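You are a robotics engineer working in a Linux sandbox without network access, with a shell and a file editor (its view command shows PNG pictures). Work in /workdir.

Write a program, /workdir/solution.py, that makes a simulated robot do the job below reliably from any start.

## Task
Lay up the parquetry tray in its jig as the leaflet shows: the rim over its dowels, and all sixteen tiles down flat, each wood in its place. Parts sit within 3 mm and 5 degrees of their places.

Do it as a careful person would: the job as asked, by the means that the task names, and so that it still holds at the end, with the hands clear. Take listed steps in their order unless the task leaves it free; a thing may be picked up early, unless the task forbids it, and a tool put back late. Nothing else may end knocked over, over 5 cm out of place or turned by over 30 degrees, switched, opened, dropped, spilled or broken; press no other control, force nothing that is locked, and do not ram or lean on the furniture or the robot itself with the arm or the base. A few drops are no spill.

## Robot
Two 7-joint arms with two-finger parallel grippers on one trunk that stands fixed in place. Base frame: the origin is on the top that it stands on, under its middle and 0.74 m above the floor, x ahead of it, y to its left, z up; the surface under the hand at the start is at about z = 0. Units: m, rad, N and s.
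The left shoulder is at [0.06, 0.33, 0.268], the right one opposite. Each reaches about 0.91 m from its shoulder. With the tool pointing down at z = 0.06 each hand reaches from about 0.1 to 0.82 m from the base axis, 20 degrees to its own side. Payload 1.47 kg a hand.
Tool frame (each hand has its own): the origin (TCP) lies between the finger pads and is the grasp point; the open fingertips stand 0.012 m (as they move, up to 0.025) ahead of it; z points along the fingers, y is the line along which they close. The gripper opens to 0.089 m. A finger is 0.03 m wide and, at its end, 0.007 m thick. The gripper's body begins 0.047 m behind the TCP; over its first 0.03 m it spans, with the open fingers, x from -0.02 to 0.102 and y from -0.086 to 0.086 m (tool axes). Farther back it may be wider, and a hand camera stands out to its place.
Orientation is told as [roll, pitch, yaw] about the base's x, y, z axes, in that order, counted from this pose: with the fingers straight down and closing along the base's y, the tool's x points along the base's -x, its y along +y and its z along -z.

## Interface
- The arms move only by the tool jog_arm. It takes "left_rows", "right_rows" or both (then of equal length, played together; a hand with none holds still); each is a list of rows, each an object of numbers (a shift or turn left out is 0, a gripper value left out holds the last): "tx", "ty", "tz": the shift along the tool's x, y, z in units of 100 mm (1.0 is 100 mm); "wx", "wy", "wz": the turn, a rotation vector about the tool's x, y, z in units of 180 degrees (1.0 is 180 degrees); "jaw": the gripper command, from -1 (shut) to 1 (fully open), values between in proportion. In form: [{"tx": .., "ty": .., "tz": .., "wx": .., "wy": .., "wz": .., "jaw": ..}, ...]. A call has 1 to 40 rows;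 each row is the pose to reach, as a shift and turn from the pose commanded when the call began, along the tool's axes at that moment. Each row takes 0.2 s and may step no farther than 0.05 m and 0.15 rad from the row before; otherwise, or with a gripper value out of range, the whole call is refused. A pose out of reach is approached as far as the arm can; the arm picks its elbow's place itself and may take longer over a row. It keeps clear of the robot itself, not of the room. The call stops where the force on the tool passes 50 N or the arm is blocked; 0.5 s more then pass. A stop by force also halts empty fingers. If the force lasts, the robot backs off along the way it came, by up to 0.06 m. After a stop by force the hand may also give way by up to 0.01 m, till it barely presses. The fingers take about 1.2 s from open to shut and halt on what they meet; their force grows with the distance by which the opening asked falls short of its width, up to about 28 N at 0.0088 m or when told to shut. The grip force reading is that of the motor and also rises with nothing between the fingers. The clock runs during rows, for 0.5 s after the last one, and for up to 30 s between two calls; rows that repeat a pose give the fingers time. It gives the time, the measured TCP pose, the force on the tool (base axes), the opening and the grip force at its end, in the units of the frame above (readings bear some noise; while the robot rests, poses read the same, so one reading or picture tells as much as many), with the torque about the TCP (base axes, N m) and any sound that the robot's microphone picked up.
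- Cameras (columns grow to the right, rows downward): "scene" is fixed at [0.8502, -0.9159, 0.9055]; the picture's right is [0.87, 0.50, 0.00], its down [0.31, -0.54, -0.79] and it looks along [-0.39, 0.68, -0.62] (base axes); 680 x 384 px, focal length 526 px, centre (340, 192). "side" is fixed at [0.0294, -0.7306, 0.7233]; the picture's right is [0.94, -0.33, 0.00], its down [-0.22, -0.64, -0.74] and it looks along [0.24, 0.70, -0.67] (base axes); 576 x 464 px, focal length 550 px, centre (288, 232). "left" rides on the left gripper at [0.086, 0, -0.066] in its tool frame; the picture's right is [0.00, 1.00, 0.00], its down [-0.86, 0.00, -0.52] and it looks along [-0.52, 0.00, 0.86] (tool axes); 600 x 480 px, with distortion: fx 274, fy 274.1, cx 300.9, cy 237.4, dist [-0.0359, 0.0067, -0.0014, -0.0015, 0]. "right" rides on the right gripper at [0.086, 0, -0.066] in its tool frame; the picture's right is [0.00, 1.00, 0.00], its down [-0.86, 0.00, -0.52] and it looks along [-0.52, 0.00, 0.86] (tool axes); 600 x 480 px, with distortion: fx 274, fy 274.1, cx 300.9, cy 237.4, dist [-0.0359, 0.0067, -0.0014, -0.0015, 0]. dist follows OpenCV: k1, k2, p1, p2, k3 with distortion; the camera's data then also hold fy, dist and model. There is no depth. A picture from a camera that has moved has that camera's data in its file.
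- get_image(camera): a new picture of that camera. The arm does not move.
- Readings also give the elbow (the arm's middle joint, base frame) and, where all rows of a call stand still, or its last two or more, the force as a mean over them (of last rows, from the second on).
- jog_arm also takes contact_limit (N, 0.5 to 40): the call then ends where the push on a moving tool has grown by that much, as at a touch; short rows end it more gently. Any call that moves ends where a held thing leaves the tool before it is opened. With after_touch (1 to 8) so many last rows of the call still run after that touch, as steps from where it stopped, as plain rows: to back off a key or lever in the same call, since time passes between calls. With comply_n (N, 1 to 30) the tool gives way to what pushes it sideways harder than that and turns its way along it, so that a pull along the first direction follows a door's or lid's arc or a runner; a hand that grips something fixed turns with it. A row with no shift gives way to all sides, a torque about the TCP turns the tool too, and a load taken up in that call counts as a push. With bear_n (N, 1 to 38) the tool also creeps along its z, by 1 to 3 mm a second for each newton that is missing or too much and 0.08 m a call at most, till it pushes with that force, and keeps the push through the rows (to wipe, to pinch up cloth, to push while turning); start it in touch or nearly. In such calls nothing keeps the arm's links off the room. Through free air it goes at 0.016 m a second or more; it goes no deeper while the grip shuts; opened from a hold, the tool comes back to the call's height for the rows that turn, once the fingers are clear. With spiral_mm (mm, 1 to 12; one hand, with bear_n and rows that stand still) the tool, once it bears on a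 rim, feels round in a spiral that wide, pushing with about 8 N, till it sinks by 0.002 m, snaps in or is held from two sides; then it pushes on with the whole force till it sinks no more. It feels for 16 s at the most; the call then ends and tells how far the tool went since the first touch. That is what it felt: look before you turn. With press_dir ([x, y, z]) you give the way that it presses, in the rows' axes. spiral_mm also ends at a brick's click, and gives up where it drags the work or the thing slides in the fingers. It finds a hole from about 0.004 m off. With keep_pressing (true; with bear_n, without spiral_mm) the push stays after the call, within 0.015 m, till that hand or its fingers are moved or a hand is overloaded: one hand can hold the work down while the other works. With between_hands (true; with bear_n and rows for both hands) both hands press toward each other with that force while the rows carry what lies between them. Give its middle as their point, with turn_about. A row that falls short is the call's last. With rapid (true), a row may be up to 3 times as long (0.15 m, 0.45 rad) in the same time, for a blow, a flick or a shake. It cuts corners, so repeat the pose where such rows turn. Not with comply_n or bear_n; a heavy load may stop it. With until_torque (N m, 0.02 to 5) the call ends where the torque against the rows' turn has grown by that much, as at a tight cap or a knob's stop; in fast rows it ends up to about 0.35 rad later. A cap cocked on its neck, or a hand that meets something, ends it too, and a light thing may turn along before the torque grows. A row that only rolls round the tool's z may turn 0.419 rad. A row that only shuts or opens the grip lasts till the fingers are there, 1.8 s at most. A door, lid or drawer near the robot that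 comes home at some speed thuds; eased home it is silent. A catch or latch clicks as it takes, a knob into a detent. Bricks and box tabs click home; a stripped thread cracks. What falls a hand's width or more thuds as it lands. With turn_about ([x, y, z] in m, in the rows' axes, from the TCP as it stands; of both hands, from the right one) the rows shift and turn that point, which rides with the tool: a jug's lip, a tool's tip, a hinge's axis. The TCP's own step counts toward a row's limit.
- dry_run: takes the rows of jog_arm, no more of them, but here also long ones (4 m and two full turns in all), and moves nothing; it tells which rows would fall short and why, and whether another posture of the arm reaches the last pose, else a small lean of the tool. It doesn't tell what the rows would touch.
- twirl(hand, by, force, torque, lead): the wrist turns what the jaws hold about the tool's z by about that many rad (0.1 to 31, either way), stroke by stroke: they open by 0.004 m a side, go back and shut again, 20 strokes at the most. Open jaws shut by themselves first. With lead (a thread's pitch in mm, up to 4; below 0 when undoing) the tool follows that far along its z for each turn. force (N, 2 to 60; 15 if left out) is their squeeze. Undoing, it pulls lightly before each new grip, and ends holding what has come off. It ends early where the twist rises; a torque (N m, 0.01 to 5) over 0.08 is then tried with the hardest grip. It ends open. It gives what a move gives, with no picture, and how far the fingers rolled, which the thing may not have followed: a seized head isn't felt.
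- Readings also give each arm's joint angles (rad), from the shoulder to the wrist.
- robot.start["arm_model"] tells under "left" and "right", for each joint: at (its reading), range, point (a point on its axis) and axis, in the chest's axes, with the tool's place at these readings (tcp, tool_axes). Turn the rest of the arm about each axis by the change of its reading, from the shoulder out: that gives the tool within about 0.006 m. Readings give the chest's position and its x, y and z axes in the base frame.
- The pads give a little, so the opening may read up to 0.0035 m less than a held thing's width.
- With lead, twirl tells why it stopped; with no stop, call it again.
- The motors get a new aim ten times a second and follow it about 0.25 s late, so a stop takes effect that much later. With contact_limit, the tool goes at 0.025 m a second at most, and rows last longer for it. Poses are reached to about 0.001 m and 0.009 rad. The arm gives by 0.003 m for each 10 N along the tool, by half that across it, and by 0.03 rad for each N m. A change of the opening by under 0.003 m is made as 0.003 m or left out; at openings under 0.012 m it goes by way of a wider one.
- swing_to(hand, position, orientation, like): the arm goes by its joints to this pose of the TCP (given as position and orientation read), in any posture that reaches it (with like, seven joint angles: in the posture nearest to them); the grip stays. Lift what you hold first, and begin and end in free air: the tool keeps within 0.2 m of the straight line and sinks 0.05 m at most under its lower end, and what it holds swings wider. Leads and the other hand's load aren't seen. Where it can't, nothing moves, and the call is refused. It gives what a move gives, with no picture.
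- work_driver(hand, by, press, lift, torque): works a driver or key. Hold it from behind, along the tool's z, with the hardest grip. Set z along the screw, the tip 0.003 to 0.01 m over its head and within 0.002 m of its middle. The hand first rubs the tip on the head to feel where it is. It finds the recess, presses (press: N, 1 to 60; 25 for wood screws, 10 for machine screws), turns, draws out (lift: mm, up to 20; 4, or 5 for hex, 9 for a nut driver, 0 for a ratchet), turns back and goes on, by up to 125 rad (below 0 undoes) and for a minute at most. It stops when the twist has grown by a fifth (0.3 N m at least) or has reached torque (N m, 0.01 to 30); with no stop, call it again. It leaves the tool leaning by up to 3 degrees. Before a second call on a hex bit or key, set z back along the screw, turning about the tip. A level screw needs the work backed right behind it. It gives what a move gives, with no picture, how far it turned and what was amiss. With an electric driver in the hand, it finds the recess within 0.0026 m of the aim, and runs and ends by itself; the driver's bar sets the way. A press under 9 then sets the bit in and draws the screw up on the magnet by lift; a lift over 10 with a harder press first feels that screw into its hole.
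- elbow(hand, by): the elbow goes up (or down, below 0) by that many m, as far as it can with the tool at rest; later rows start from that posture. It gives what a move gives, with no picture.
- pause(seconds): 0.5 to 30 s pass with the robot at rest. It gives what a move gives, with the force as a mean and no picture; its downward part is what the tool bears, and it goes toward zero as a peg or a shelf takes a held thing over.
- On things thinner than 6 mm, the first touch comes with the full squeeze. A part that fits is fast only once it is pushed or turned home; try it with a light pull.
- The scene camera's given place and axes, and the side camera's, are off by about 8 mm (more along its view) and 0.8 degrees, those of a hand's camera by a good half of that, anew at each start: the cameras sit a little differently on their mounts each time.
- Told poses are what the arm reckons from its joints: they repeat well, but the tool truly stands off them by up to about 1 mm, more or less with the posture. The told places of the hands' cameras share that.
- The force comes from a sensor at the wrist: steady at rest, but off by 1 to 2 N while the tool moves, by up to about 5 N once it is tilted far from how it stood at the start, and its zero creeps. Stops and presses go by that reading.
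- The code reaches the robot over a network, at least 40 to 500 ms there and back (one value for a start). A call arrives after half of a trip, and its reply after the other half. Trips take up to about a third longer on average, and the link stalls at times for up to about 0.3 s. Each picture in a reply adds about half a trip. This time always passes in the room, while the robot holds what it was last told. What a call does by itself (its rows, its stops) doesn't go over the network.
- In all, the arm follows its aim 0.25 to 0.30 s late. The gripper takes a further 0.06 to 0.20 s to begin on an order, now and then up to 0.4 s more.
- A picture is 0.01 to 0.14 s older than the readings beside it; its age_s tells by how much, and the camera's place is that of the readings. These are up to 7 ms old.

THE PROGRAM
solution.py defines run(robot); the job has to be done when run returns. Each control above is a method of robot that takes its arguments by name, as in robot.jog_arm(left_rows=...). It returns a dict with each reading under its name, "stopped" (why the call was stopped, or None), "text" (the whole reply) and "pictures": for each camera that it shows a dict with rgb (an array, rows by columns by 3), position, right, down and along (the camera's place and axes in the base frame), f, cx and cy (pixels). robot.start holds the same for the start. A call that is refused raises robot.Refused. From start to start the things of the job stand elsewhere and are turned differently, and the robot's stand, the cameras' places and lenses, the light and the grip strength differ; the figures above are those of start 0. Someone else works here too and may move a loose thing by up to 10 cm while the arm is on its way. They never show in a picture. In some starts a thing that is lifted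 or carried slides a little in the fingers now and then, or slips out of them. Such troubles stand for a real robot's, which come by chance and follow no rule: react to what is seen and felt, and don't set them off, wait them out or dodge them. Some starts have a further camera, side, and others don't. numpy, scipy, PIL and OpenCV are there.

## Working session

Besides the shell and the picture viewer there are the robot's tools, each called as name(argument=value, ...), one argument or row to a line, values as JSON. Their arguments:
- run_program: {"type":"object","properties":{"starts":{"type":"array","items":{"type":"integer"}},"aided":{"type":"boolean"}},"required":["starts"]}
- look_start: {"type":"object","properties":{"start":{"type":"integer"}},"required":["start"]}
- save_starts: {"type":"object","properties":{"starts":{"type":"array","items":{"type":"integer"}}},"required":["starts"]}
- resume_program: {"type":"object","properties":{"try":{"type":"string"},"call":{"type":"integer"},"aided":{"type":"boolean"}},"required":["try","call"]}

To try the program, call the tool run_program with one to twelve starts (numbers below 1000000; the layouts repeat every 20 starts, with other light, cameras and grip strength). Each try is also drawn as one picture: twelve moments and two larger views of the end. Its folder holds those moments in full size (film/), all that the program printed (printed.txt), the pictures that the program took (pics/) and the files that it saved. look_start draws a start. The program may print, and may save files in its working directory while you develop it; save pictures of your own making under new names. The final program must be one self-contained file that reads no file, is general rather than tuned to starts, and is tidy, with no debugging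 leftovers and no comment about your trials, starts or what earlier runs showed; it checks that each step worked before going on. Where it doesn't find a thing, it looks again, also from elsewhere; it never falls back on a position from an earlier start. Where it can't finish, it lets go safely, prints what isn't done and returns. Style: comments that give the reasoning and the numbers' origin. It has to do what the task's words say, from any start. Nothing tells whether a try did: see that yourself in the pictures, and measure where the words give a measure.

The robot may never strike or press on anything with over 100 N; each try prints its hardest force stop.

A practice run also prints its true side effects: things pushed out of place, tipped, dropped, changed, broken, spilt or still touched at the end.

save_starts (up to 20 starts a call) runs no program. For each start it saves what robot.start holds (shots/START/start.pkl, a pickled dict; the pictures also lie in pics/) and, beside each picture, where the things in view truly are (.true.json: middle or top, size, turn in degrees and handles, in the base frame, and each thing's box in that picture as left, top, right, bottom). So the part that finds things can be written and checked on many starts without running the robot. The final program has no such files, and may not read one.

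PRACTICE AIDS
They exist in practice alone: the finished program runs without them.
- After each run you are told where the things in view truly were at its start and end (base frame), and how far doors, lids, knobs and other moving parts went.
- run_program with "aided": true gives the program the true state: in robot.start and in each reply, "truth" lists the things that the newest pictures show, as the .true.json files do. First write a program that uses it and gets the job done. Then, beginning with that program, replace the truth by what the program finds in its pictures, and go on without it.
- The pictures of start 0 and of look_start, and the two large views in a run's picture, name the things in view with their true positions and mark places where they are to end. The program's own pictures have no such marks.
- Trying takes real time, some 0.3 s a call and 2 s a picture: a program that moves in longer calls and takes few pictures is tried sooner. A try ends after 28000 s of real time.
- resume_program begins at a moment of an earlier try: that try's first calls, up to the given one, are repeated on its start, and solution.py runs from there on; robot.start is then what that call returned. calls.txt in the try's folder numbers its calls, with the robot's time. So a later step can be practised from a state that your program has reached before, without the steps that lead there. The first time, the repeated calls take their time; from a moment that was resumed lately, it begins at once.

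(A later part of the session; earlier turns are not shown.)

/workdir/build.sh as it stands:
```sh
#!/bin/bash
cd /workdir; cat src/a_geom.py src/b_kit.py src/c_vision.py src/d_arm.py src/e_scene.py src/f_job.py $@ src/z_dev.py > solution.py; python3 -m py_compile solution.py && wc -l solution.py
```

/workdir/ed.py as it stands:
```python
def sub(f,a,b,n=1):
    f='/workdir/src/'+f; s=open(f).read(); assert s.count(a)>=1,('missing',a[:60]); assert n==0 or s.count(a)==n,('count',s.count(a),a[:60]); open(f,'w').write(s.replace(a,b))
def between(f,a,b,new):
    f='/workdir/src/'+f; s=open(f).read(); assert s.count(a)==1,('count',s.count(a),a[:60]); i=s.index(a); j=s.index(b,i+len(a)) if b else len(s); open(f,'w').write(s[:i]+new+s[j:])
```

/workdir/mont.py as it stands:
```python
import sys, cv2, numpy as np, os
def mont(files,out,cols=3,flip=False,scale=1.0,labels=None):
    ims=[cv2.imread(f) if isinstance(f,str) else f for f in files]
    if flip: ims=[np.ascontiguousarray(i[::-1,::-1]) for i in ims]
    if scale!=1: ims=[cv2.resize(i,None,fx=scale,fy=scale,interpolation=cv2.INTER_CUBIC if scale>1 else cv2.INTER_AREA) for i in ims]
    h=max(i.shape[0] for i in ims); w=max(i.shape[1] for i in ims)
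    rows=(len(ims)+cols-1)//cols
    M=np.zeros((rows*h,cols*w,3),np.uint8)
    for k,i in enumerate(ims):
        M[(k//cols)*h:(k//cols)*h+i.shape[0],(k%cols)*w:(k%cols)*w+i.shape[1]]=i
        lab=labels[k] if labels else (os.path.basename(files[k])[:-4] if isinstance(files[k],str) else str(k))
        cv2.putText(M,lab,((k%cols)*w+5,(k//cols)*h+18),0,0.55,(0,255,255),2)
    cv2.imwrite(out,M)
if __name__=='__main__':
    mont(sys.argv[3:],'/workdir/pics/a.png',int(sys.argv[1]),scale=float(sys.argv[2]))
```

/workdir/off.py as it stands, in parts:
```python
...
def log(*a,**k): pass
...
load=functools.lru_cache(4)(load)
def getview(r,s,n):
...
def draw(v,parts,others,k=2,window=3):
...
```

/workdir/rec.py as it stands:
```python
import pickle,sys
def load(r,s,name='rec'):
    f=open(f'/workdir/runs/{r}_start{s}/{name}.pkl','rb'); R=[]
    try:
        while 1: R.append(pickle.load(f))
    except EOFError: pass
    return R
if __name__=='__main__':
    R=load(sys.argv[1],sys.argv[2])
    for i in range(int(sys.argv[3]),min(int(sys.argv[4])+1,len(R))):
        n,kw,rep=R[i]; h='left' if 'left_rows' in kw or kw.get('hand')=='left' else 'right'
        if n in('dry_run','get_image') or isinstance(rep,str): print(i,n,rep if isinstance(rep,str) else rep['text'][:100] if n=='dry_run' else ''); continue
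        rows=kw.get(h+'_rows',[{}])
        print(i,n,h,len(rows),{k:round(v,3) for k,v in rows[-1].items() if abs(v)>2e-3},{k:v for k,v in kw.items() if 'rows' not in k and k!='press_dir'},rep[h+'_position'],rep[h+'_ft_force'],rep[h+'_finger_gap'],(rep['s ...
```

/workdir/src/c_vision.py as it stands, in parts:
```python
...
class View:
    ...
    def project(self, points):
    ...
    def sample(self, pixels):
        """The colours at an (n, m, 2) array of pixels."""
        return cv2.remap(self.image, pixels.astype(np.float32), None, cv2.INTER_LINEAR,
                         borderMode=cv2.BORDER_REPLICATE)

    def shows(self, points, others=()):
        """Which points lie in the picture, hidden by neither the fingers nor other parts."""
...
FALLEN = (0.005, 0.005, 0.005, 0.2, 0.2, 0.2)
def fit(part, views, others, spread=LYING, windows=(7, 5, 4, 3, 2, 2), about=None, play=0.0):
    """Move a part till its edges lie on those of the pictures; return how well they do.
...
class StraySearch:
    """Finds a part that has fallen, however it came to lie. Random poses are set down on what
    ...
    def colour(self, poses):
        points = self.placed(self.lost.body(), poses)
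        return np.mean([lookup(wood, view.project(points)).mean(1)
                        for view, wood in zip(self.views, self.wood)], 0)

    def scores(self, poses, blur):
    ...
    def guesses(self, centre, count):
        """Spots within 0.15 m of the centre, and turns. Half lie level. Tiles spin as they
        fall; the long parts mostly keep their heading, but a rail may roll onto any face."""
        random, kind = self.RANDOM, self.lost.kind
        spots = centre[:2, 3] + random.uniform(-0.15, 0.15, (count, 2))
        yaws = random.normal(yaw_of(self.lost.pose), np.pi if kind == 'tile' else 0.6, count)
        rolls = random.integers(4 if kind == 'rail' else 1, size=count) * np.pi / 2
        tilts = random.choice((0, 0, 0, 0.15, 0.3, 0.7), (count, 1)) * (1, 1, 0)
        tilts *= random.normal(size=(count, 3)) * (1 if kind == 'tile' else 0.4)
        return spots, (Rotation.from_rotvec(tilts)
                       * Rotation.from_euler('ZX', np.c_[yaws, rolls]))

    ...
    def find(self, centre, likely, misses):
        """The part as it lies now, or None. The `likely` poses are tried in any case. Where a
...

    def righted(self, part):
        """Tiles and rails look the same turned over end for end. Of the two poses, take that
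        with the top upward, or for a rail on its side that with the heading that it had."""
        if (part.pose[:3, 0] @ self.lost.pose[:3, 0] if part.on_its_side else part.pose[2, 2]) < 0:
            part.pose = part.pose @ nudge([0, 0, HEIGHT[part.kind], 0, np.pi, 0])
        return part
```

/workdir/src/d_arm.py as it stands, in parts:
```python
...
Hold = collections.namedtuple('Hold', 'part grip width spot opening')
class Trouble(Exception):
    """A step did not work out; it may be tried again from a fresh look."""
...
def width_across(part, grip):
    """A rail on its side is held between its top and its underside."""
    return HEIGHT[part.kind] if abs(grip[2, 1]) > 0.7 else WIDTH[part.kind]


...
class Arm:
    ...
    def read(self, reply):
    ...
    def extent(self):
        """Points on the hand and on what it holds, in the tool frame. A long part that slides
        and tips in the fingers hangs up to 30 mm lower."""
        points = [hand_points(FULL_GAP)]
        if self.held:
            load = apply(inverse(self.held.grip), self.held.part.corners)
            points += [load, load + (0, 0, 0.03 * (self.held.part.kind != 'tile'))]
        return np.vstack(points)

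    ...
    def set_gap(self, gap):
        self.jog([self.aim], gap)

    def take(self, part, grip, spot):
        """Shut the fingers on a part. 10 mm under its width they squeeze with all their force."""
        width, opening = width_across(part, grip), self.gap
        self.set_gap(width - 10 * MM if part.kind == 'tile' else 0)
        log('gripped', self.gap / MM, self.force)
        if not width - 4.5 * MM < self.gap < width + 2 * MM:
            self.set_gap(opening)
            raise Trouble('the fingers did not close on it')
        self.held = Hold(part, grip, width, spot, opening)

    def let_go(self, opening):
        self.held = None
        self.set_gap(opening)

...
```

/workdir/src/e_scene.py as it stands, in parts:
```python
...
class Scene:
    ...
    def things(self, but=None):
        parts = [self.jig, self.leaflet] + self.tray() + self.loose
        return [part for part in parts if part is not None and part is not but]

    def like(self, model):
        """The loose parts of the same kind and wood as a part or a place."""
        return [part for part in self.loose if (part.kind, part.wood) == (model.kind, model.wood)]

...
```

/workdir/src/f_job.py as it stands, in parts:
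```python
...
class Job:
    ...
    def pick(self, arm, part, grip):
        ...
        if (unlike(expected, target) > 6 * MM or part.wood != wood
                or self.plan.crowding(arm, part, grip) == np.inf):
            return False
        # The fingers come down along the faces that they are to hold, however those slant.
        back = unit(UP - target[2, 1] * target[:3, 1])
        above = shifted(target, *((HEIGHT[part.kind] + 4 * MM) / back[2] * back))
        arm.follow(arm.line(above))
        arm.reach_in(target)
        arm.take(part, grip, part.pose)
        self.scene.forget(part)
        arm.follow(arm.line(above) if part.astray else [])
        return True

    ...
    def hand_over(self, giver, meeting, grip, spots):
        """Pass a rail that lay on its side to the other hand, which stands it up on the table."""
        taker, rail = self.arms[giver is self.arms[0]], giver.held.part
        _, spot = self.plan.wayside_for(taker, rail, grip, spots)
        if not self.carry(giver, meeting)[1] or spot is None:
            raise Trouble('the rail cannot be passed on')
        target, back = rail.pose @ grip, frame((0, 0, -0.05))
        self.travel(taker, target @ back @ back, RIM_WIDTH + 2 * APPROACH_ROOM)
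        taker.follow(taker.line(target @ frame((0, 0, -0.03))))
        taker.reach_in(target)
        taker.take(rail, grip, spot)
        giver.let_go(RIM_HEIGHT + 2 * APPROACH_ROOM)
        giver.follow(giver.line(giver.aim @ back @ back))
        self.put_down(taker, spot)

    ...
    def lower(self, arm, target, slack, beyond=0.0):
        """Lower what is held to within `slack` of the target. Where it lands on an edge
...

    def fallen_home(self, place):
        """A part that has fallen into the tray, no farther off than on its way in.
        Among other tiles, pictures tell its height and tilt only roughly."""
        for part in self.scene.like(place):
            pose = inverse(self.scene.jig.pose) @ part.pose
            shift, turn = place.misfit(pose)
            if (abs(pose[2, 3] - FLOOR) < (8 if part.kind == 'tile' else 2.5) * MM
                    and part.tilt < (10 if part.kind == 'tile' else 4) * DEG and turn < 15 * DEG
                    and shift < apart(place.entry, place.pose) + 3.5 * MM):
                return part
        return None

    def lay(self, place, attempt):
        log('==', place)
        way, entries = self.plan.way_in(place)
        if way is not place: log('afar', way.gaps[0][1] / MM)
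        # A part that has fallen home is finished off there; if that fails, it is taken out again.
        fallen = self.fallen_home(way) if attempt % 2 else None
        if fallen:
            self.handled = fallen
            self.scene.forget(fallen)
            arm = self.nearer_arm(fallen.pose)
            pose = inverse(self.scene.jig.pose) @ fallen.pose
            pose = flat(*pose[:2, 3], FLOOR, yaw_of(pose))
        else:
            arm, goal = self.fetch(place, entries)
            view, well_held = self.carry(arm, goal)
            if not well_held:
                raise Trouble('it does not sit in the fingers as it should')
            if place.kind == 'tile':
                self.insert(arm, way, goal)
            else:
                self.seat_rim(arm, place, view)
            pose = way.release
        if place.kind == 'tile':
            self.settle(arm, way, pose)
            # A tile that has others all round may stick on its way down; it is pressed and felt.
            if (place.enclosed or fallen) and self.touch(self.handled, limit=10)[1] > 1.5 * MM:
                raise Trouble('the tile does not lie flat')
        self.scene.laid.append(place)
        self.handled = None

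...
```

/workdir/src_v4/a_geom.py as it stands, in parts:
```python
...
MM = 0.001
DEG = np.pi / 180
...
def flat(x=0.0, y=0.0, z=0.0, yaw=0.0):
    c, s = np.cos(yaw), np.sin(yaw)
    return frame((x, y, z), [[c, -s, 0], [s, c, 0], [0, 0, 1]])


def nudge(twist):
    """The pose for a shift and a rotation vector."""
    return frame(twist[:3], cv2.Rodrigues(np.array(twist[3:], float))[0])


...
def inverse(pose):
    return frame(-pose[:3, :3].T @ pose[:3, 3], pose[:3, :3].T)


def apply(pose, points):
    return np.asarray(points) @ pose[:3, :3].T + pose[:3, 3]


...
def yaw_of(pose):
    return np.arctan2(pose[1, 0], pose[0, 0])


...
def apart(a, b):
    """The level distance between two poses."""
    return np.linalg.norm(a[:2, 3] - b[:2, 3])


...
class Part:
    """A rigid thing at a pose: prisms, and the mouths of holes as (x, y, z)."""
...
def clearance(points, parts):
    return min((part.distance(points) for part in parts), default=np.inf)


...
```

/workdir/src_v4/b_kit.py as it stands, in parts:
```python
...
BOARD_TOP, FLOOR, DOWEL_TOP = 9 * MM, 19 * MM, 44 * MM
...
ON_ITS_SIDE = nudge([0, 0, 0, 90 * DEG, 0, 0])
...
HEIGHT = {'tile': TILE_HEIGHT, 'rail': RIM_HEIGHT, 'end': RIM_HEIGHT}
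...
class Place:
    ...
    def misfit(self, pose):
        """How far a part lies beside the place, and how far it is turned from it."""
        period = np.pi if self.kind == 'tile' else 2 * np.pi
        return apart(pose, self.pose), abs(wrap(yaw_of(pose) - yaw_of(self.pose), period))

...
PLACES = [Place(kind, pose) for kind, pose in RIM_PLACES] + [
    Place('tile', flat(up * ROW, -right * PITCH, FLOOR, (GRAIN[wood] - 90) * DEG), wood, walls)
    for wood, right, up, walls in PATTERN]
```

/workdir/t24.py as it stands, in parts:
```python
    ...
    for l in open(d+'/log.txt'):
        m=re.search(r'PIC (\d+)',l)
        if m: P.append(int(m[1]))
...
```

```bash
cd /workdir && python3 - <<'E'
from ed import *
sub('d_arm.py','''hangs up to 30 mm lower."""''','''hangs some 15 mm lower."""''')
sub('d_arm.py','''0.03 * (self.held.part.kind != 'tile'))]''','''15 * MM * (self.held.part.kind != 'tile'))]''')
f='c_vision.py'
sub(f,'''        yaws = random.normal(yaw_of(self.lost.pose), np.pi if kind == 'tile' else 0.6, count)
''','''        spins = np.pi if kind == 'tile' else random.choice((0.5, 0.5, 0.5, np.pi), count)
        yaws = random.normal(yaw_of(self.lost.pose), spins, count)
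''')
between(f,'''    def righted(self''',None,'''    def righted(self, part):
        """A part looks the same turned over. Of the two poses, take that with the top upward,
        or for a rail on its side that with the heading that it had."""
        if (part.pose[:3, 0] @ self.lost.pose[:3, 0] if part.on_its_side else part.pose[2, 2]) < 0:
            over = (np.pi, 0, 0) if part.kind == 'end' else (0, np.pi, 0)
            part.pose = part.pose @ nudge([0, 0, HEIGHT[part.kind], *over])
        return part
''')
f='f_job.py'
between(f,'''    def fallen_home(self''','''    def lay(self''','''    def fallen_home(self, place):
        """A tile that has fallen into the tray, no farther off than on its way in.
        Among other tiles, pictures tell its height and tilt only roughly."""
        for tile in self.scene.like(place) if place.kind == 'tile' else ():
            pose = inverse(self.scene.jig.pose) @ tile.pose
            shift, turn = place.misfit(pose)
            if (abs(pose[2, 3] - FLOOR) < 8 * MM and tile.tilt < 10 * DEG and turn < 15 * DEG
                    and shift < apart(place.entry, place.pose) + 3.5 * MM):
                return tile
        return None

''')
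sub(f,"# A part that has fallen home is","# A tile that has fallen home is")
sub(f,'''        arm.take(part, grip, part.pose)
''','''        if not arm.take(part, grip, part.pose):
            self.scene.misses.append(part.pose)
            raise Trouble('the fingers did not close on it')
''')
sub(f,'''        taker.take(rail, grip, spot)
''','''        if not taker.take(rail, grip, spot):
            raise Trouble('the other hand did not get hold of it')
''')
between('d_arm.py','''    def take(self''','''    def let_go(self''','''    def take(self, part, grip, spot):
        """Shut the fingers on a part, and tell whether they hold it. Asked for 10 mm under its
        width, they squeeze with all their force."""
        width, opening = width_across(part, grip), self.gap
        self.set_gap(width - 10 * MM if part.kind == 'tile' else 0)
        log('gripped', self.gap / MM, self.force)
        if width - 4.5 * MM < self.gap < width + 2 * MM:
            self.held = Hold(part, grip, width, spot, opening)
        else:
            self.set_gap(opening)
        return self.held is not None

''')
E
./build.sh; cat > t25.py <<'E'
from off import *
ims=[];lab=[];done={}
for d in sorted(glob.glob('runs/0[12]*_start*'),reverse=True):
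    r,s=d[5:].split('_start')
    if int(s)%20 in done or not os.path.exists(d+'/snap.pkl'): continue
    try:
        sn=load(r,s,'snap'); L=sn[13]['leaflet']; M={x['arm']:x['mount'] for x in sn[:40]}
    except Exception as e: continue
    if L is None: continue
    u,w=np.meshgrid(np.linspace(0.05,-0.22,270),np.linspace(0.0,0.13,130)[::-1])
    F=L@inverse(ON_ITS_SIDE); P=apply(F,np.stack([0.002+w*0.5,u,w*0.866],-1))
    best=None
    for n in range(1,7):
        try: j,v=getview(r,s,n)
        except Exception: continue
        v.arm.mount=M[v.arm.name]; sh=v.shows(P.reshape(-1,3)).mean(); px=v.project(P); area=abs(cv2.contourArea(np.float32([px[0,0],px[0,-1],px[-1,-1],px[-1,0]])))
        if best is None or sh**8*area>best[0]: best=(sh**8*area,v.sample(px))
    done[int(s)%20]=(s,best[1][...,::-1].astype(np.uint8))
K=sorted(done); print(K); mont([done[k][1] for k in K],'pics/a.png',5,scale=1,labels=[done[k][0] for k in K])
E
python3 t25.py;  python3 - <<'E'
exec(open('/workdir/off.py').read())
V=[getview('020','61',n) for n in range(1,45)]
import re
L=open('/workdir/runs/020_start61/log.txt').read(); i=L.index('hunt oak end'); P=[int(x) for x in re.findall(r'PIC (\d+)',L[:i])][-3:]; print(P)
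for k in (0,3,9):
    views=[V[p-1+k][1] for p in P]; sc=V[P[0]-1+k][0]; h=sc.sn['handled']; sc.forget
    for rep in range(2):
        p=StraySearch(Part('end',h[1],'oak'),views,sc.things()).find(h[1] if k==0 else flat(0.31,-0.28*(k==9)),[sc.jig.pose@PLACES[3].pose],()); print(k,p and (p.pose[:3,3],yaw_of(p.pose)/DEG,p.tilt/DEG))
E
```

```text
2020 solution.py
[0, 1, 2, 3, 4, 5, 6, 7, 8, 9, 10, 11, 12, 13, 14, 15, 16, 17, 18, 19]
[29, 30, 31]
0 None
0 None
3 None
3 None
9 (array([ 0.31, -0.15,  0.02]), np.float64(-90.33544038864365), np.float64(0.8254772960117057))
9 (array([ 0.31, -0.15,  0.02]), np.float64(-90.33544038864365), np.float64(0.8254772960117057))
```

View /workdir/pics/a.png

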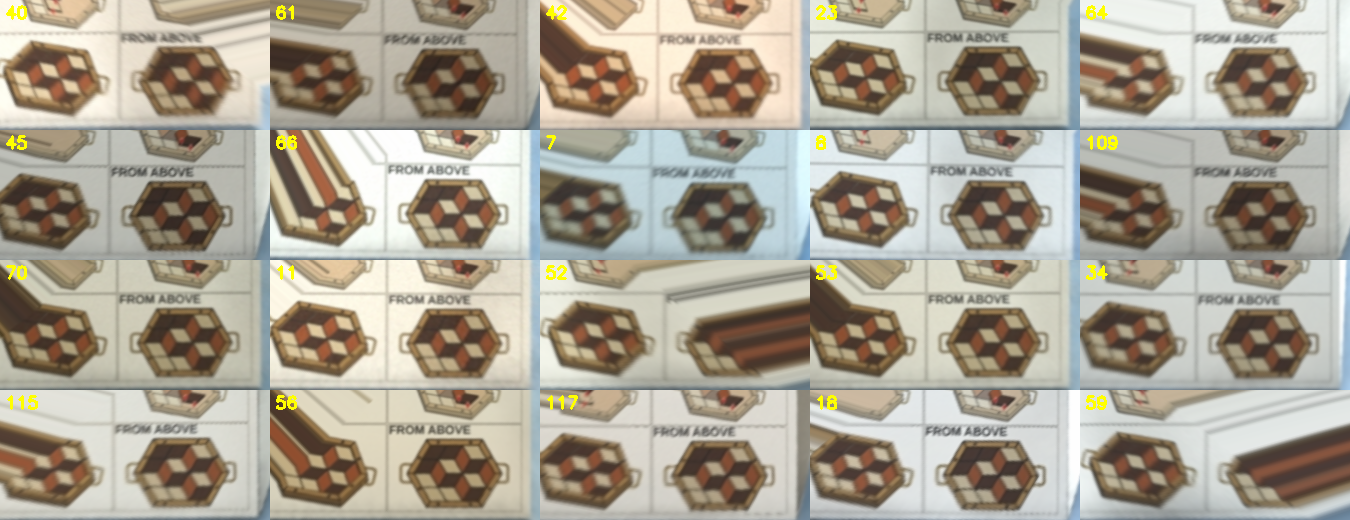

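```bash
cd /workdir && cat > t26.py <<'E'
from off import *
import off
def L(*a,**k): print(*[('%.2f' % x) if isinstance(x, (float, np.floating)) else x for x in a])
off.log=L
V=[getview('020','61',n) for n in (29,30,31)]; views=[v for _,v in V]; sc=V[0][0]; h=sc.sn['handled']
S=StraySearch(Part('end',h[1],'oak'),views,sc.things()); p=S.find(h[1],[],())
p=Part('end',flat(0.338,-0.18,0.009,103*DEG)@flat(0.026),'oak')
print(fit(p,views,sc.things(),FALLEN,(8,6,4,3,2,2)),p.pose[:3,3],p.tilt/DEG,S.colour(p.pose[None]),S.scores(p.pose[None],2),clearance(apply(p.pose,p.skin),sc.things()))
mont([draw(v,[p],sc.things(),1) for v in views],'pics/a.png',3,scale=0.8)
E
python3 t26.py
```

```text
  stray [384.59 -94.88  35.74] -34.51 13.18 0.19 0.96 -4.82
  stray [386.47 -91.63  47.36] -32.76 27.02 0.20 0.96 -4.93
  stray [381.9  -93.09  48.32] -35.83 24.36 0.19 0.96 -3.61
  stray [ 389.8  -116.7    40.22] -31.47 18.39 0.26 0.77 1.36
  stray [383.9  -94.79  24.28] -33.60 6.91 0.18 0.99 -4.20
  stray [ 378.63 -110.32   19.13] -29.93 10.79 0.19 0.89 -2.47
  stray [378.28 -77.43  21.22] -30.97 12.69 0.15 0.96 2.82
  stray [378.71 -77.57  22.37] -30.63 8.94 0.15 0.94 3.99
  stray [ 393.78 -117.1    29.94] -30.93 15.30 0.24 0.77 -4.87
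  stray [ 378.35 -111.44   20.87] -29.46 9.84 0.20 0.83 1.38
  stray [378.22 -77.95  22.32] -29.92 10.41 0.17 0.96 3.93
  stray [377.05 -76.97  25.92] -31.75 8.42 0.16 0.96 7.51
  stray [ 396.53 -113.52   24.33] -30.13 14.87 0.30 0.84 -4.93
  stray [ 356.42 -243.76   57.72] -72.46 49.70 0.23 0.69 1.56
  stray [ 355.72 -104.9    24.08] -49.14 8.30 0.14 0.94 -4.98
0.25259515570934254 [ 0.33 -0.16  0.01] 3.982761877552263 [0.45] [0.15] -0.001189268457723866
```

View /workdir/pics/a.png

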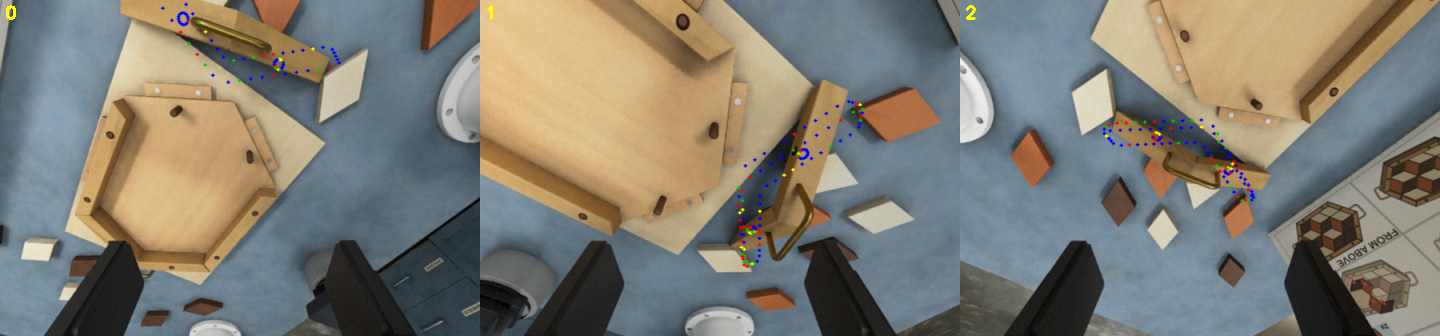

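```bash
cd /workdir && ./build.sh
```

```text
2020 solution.py
```

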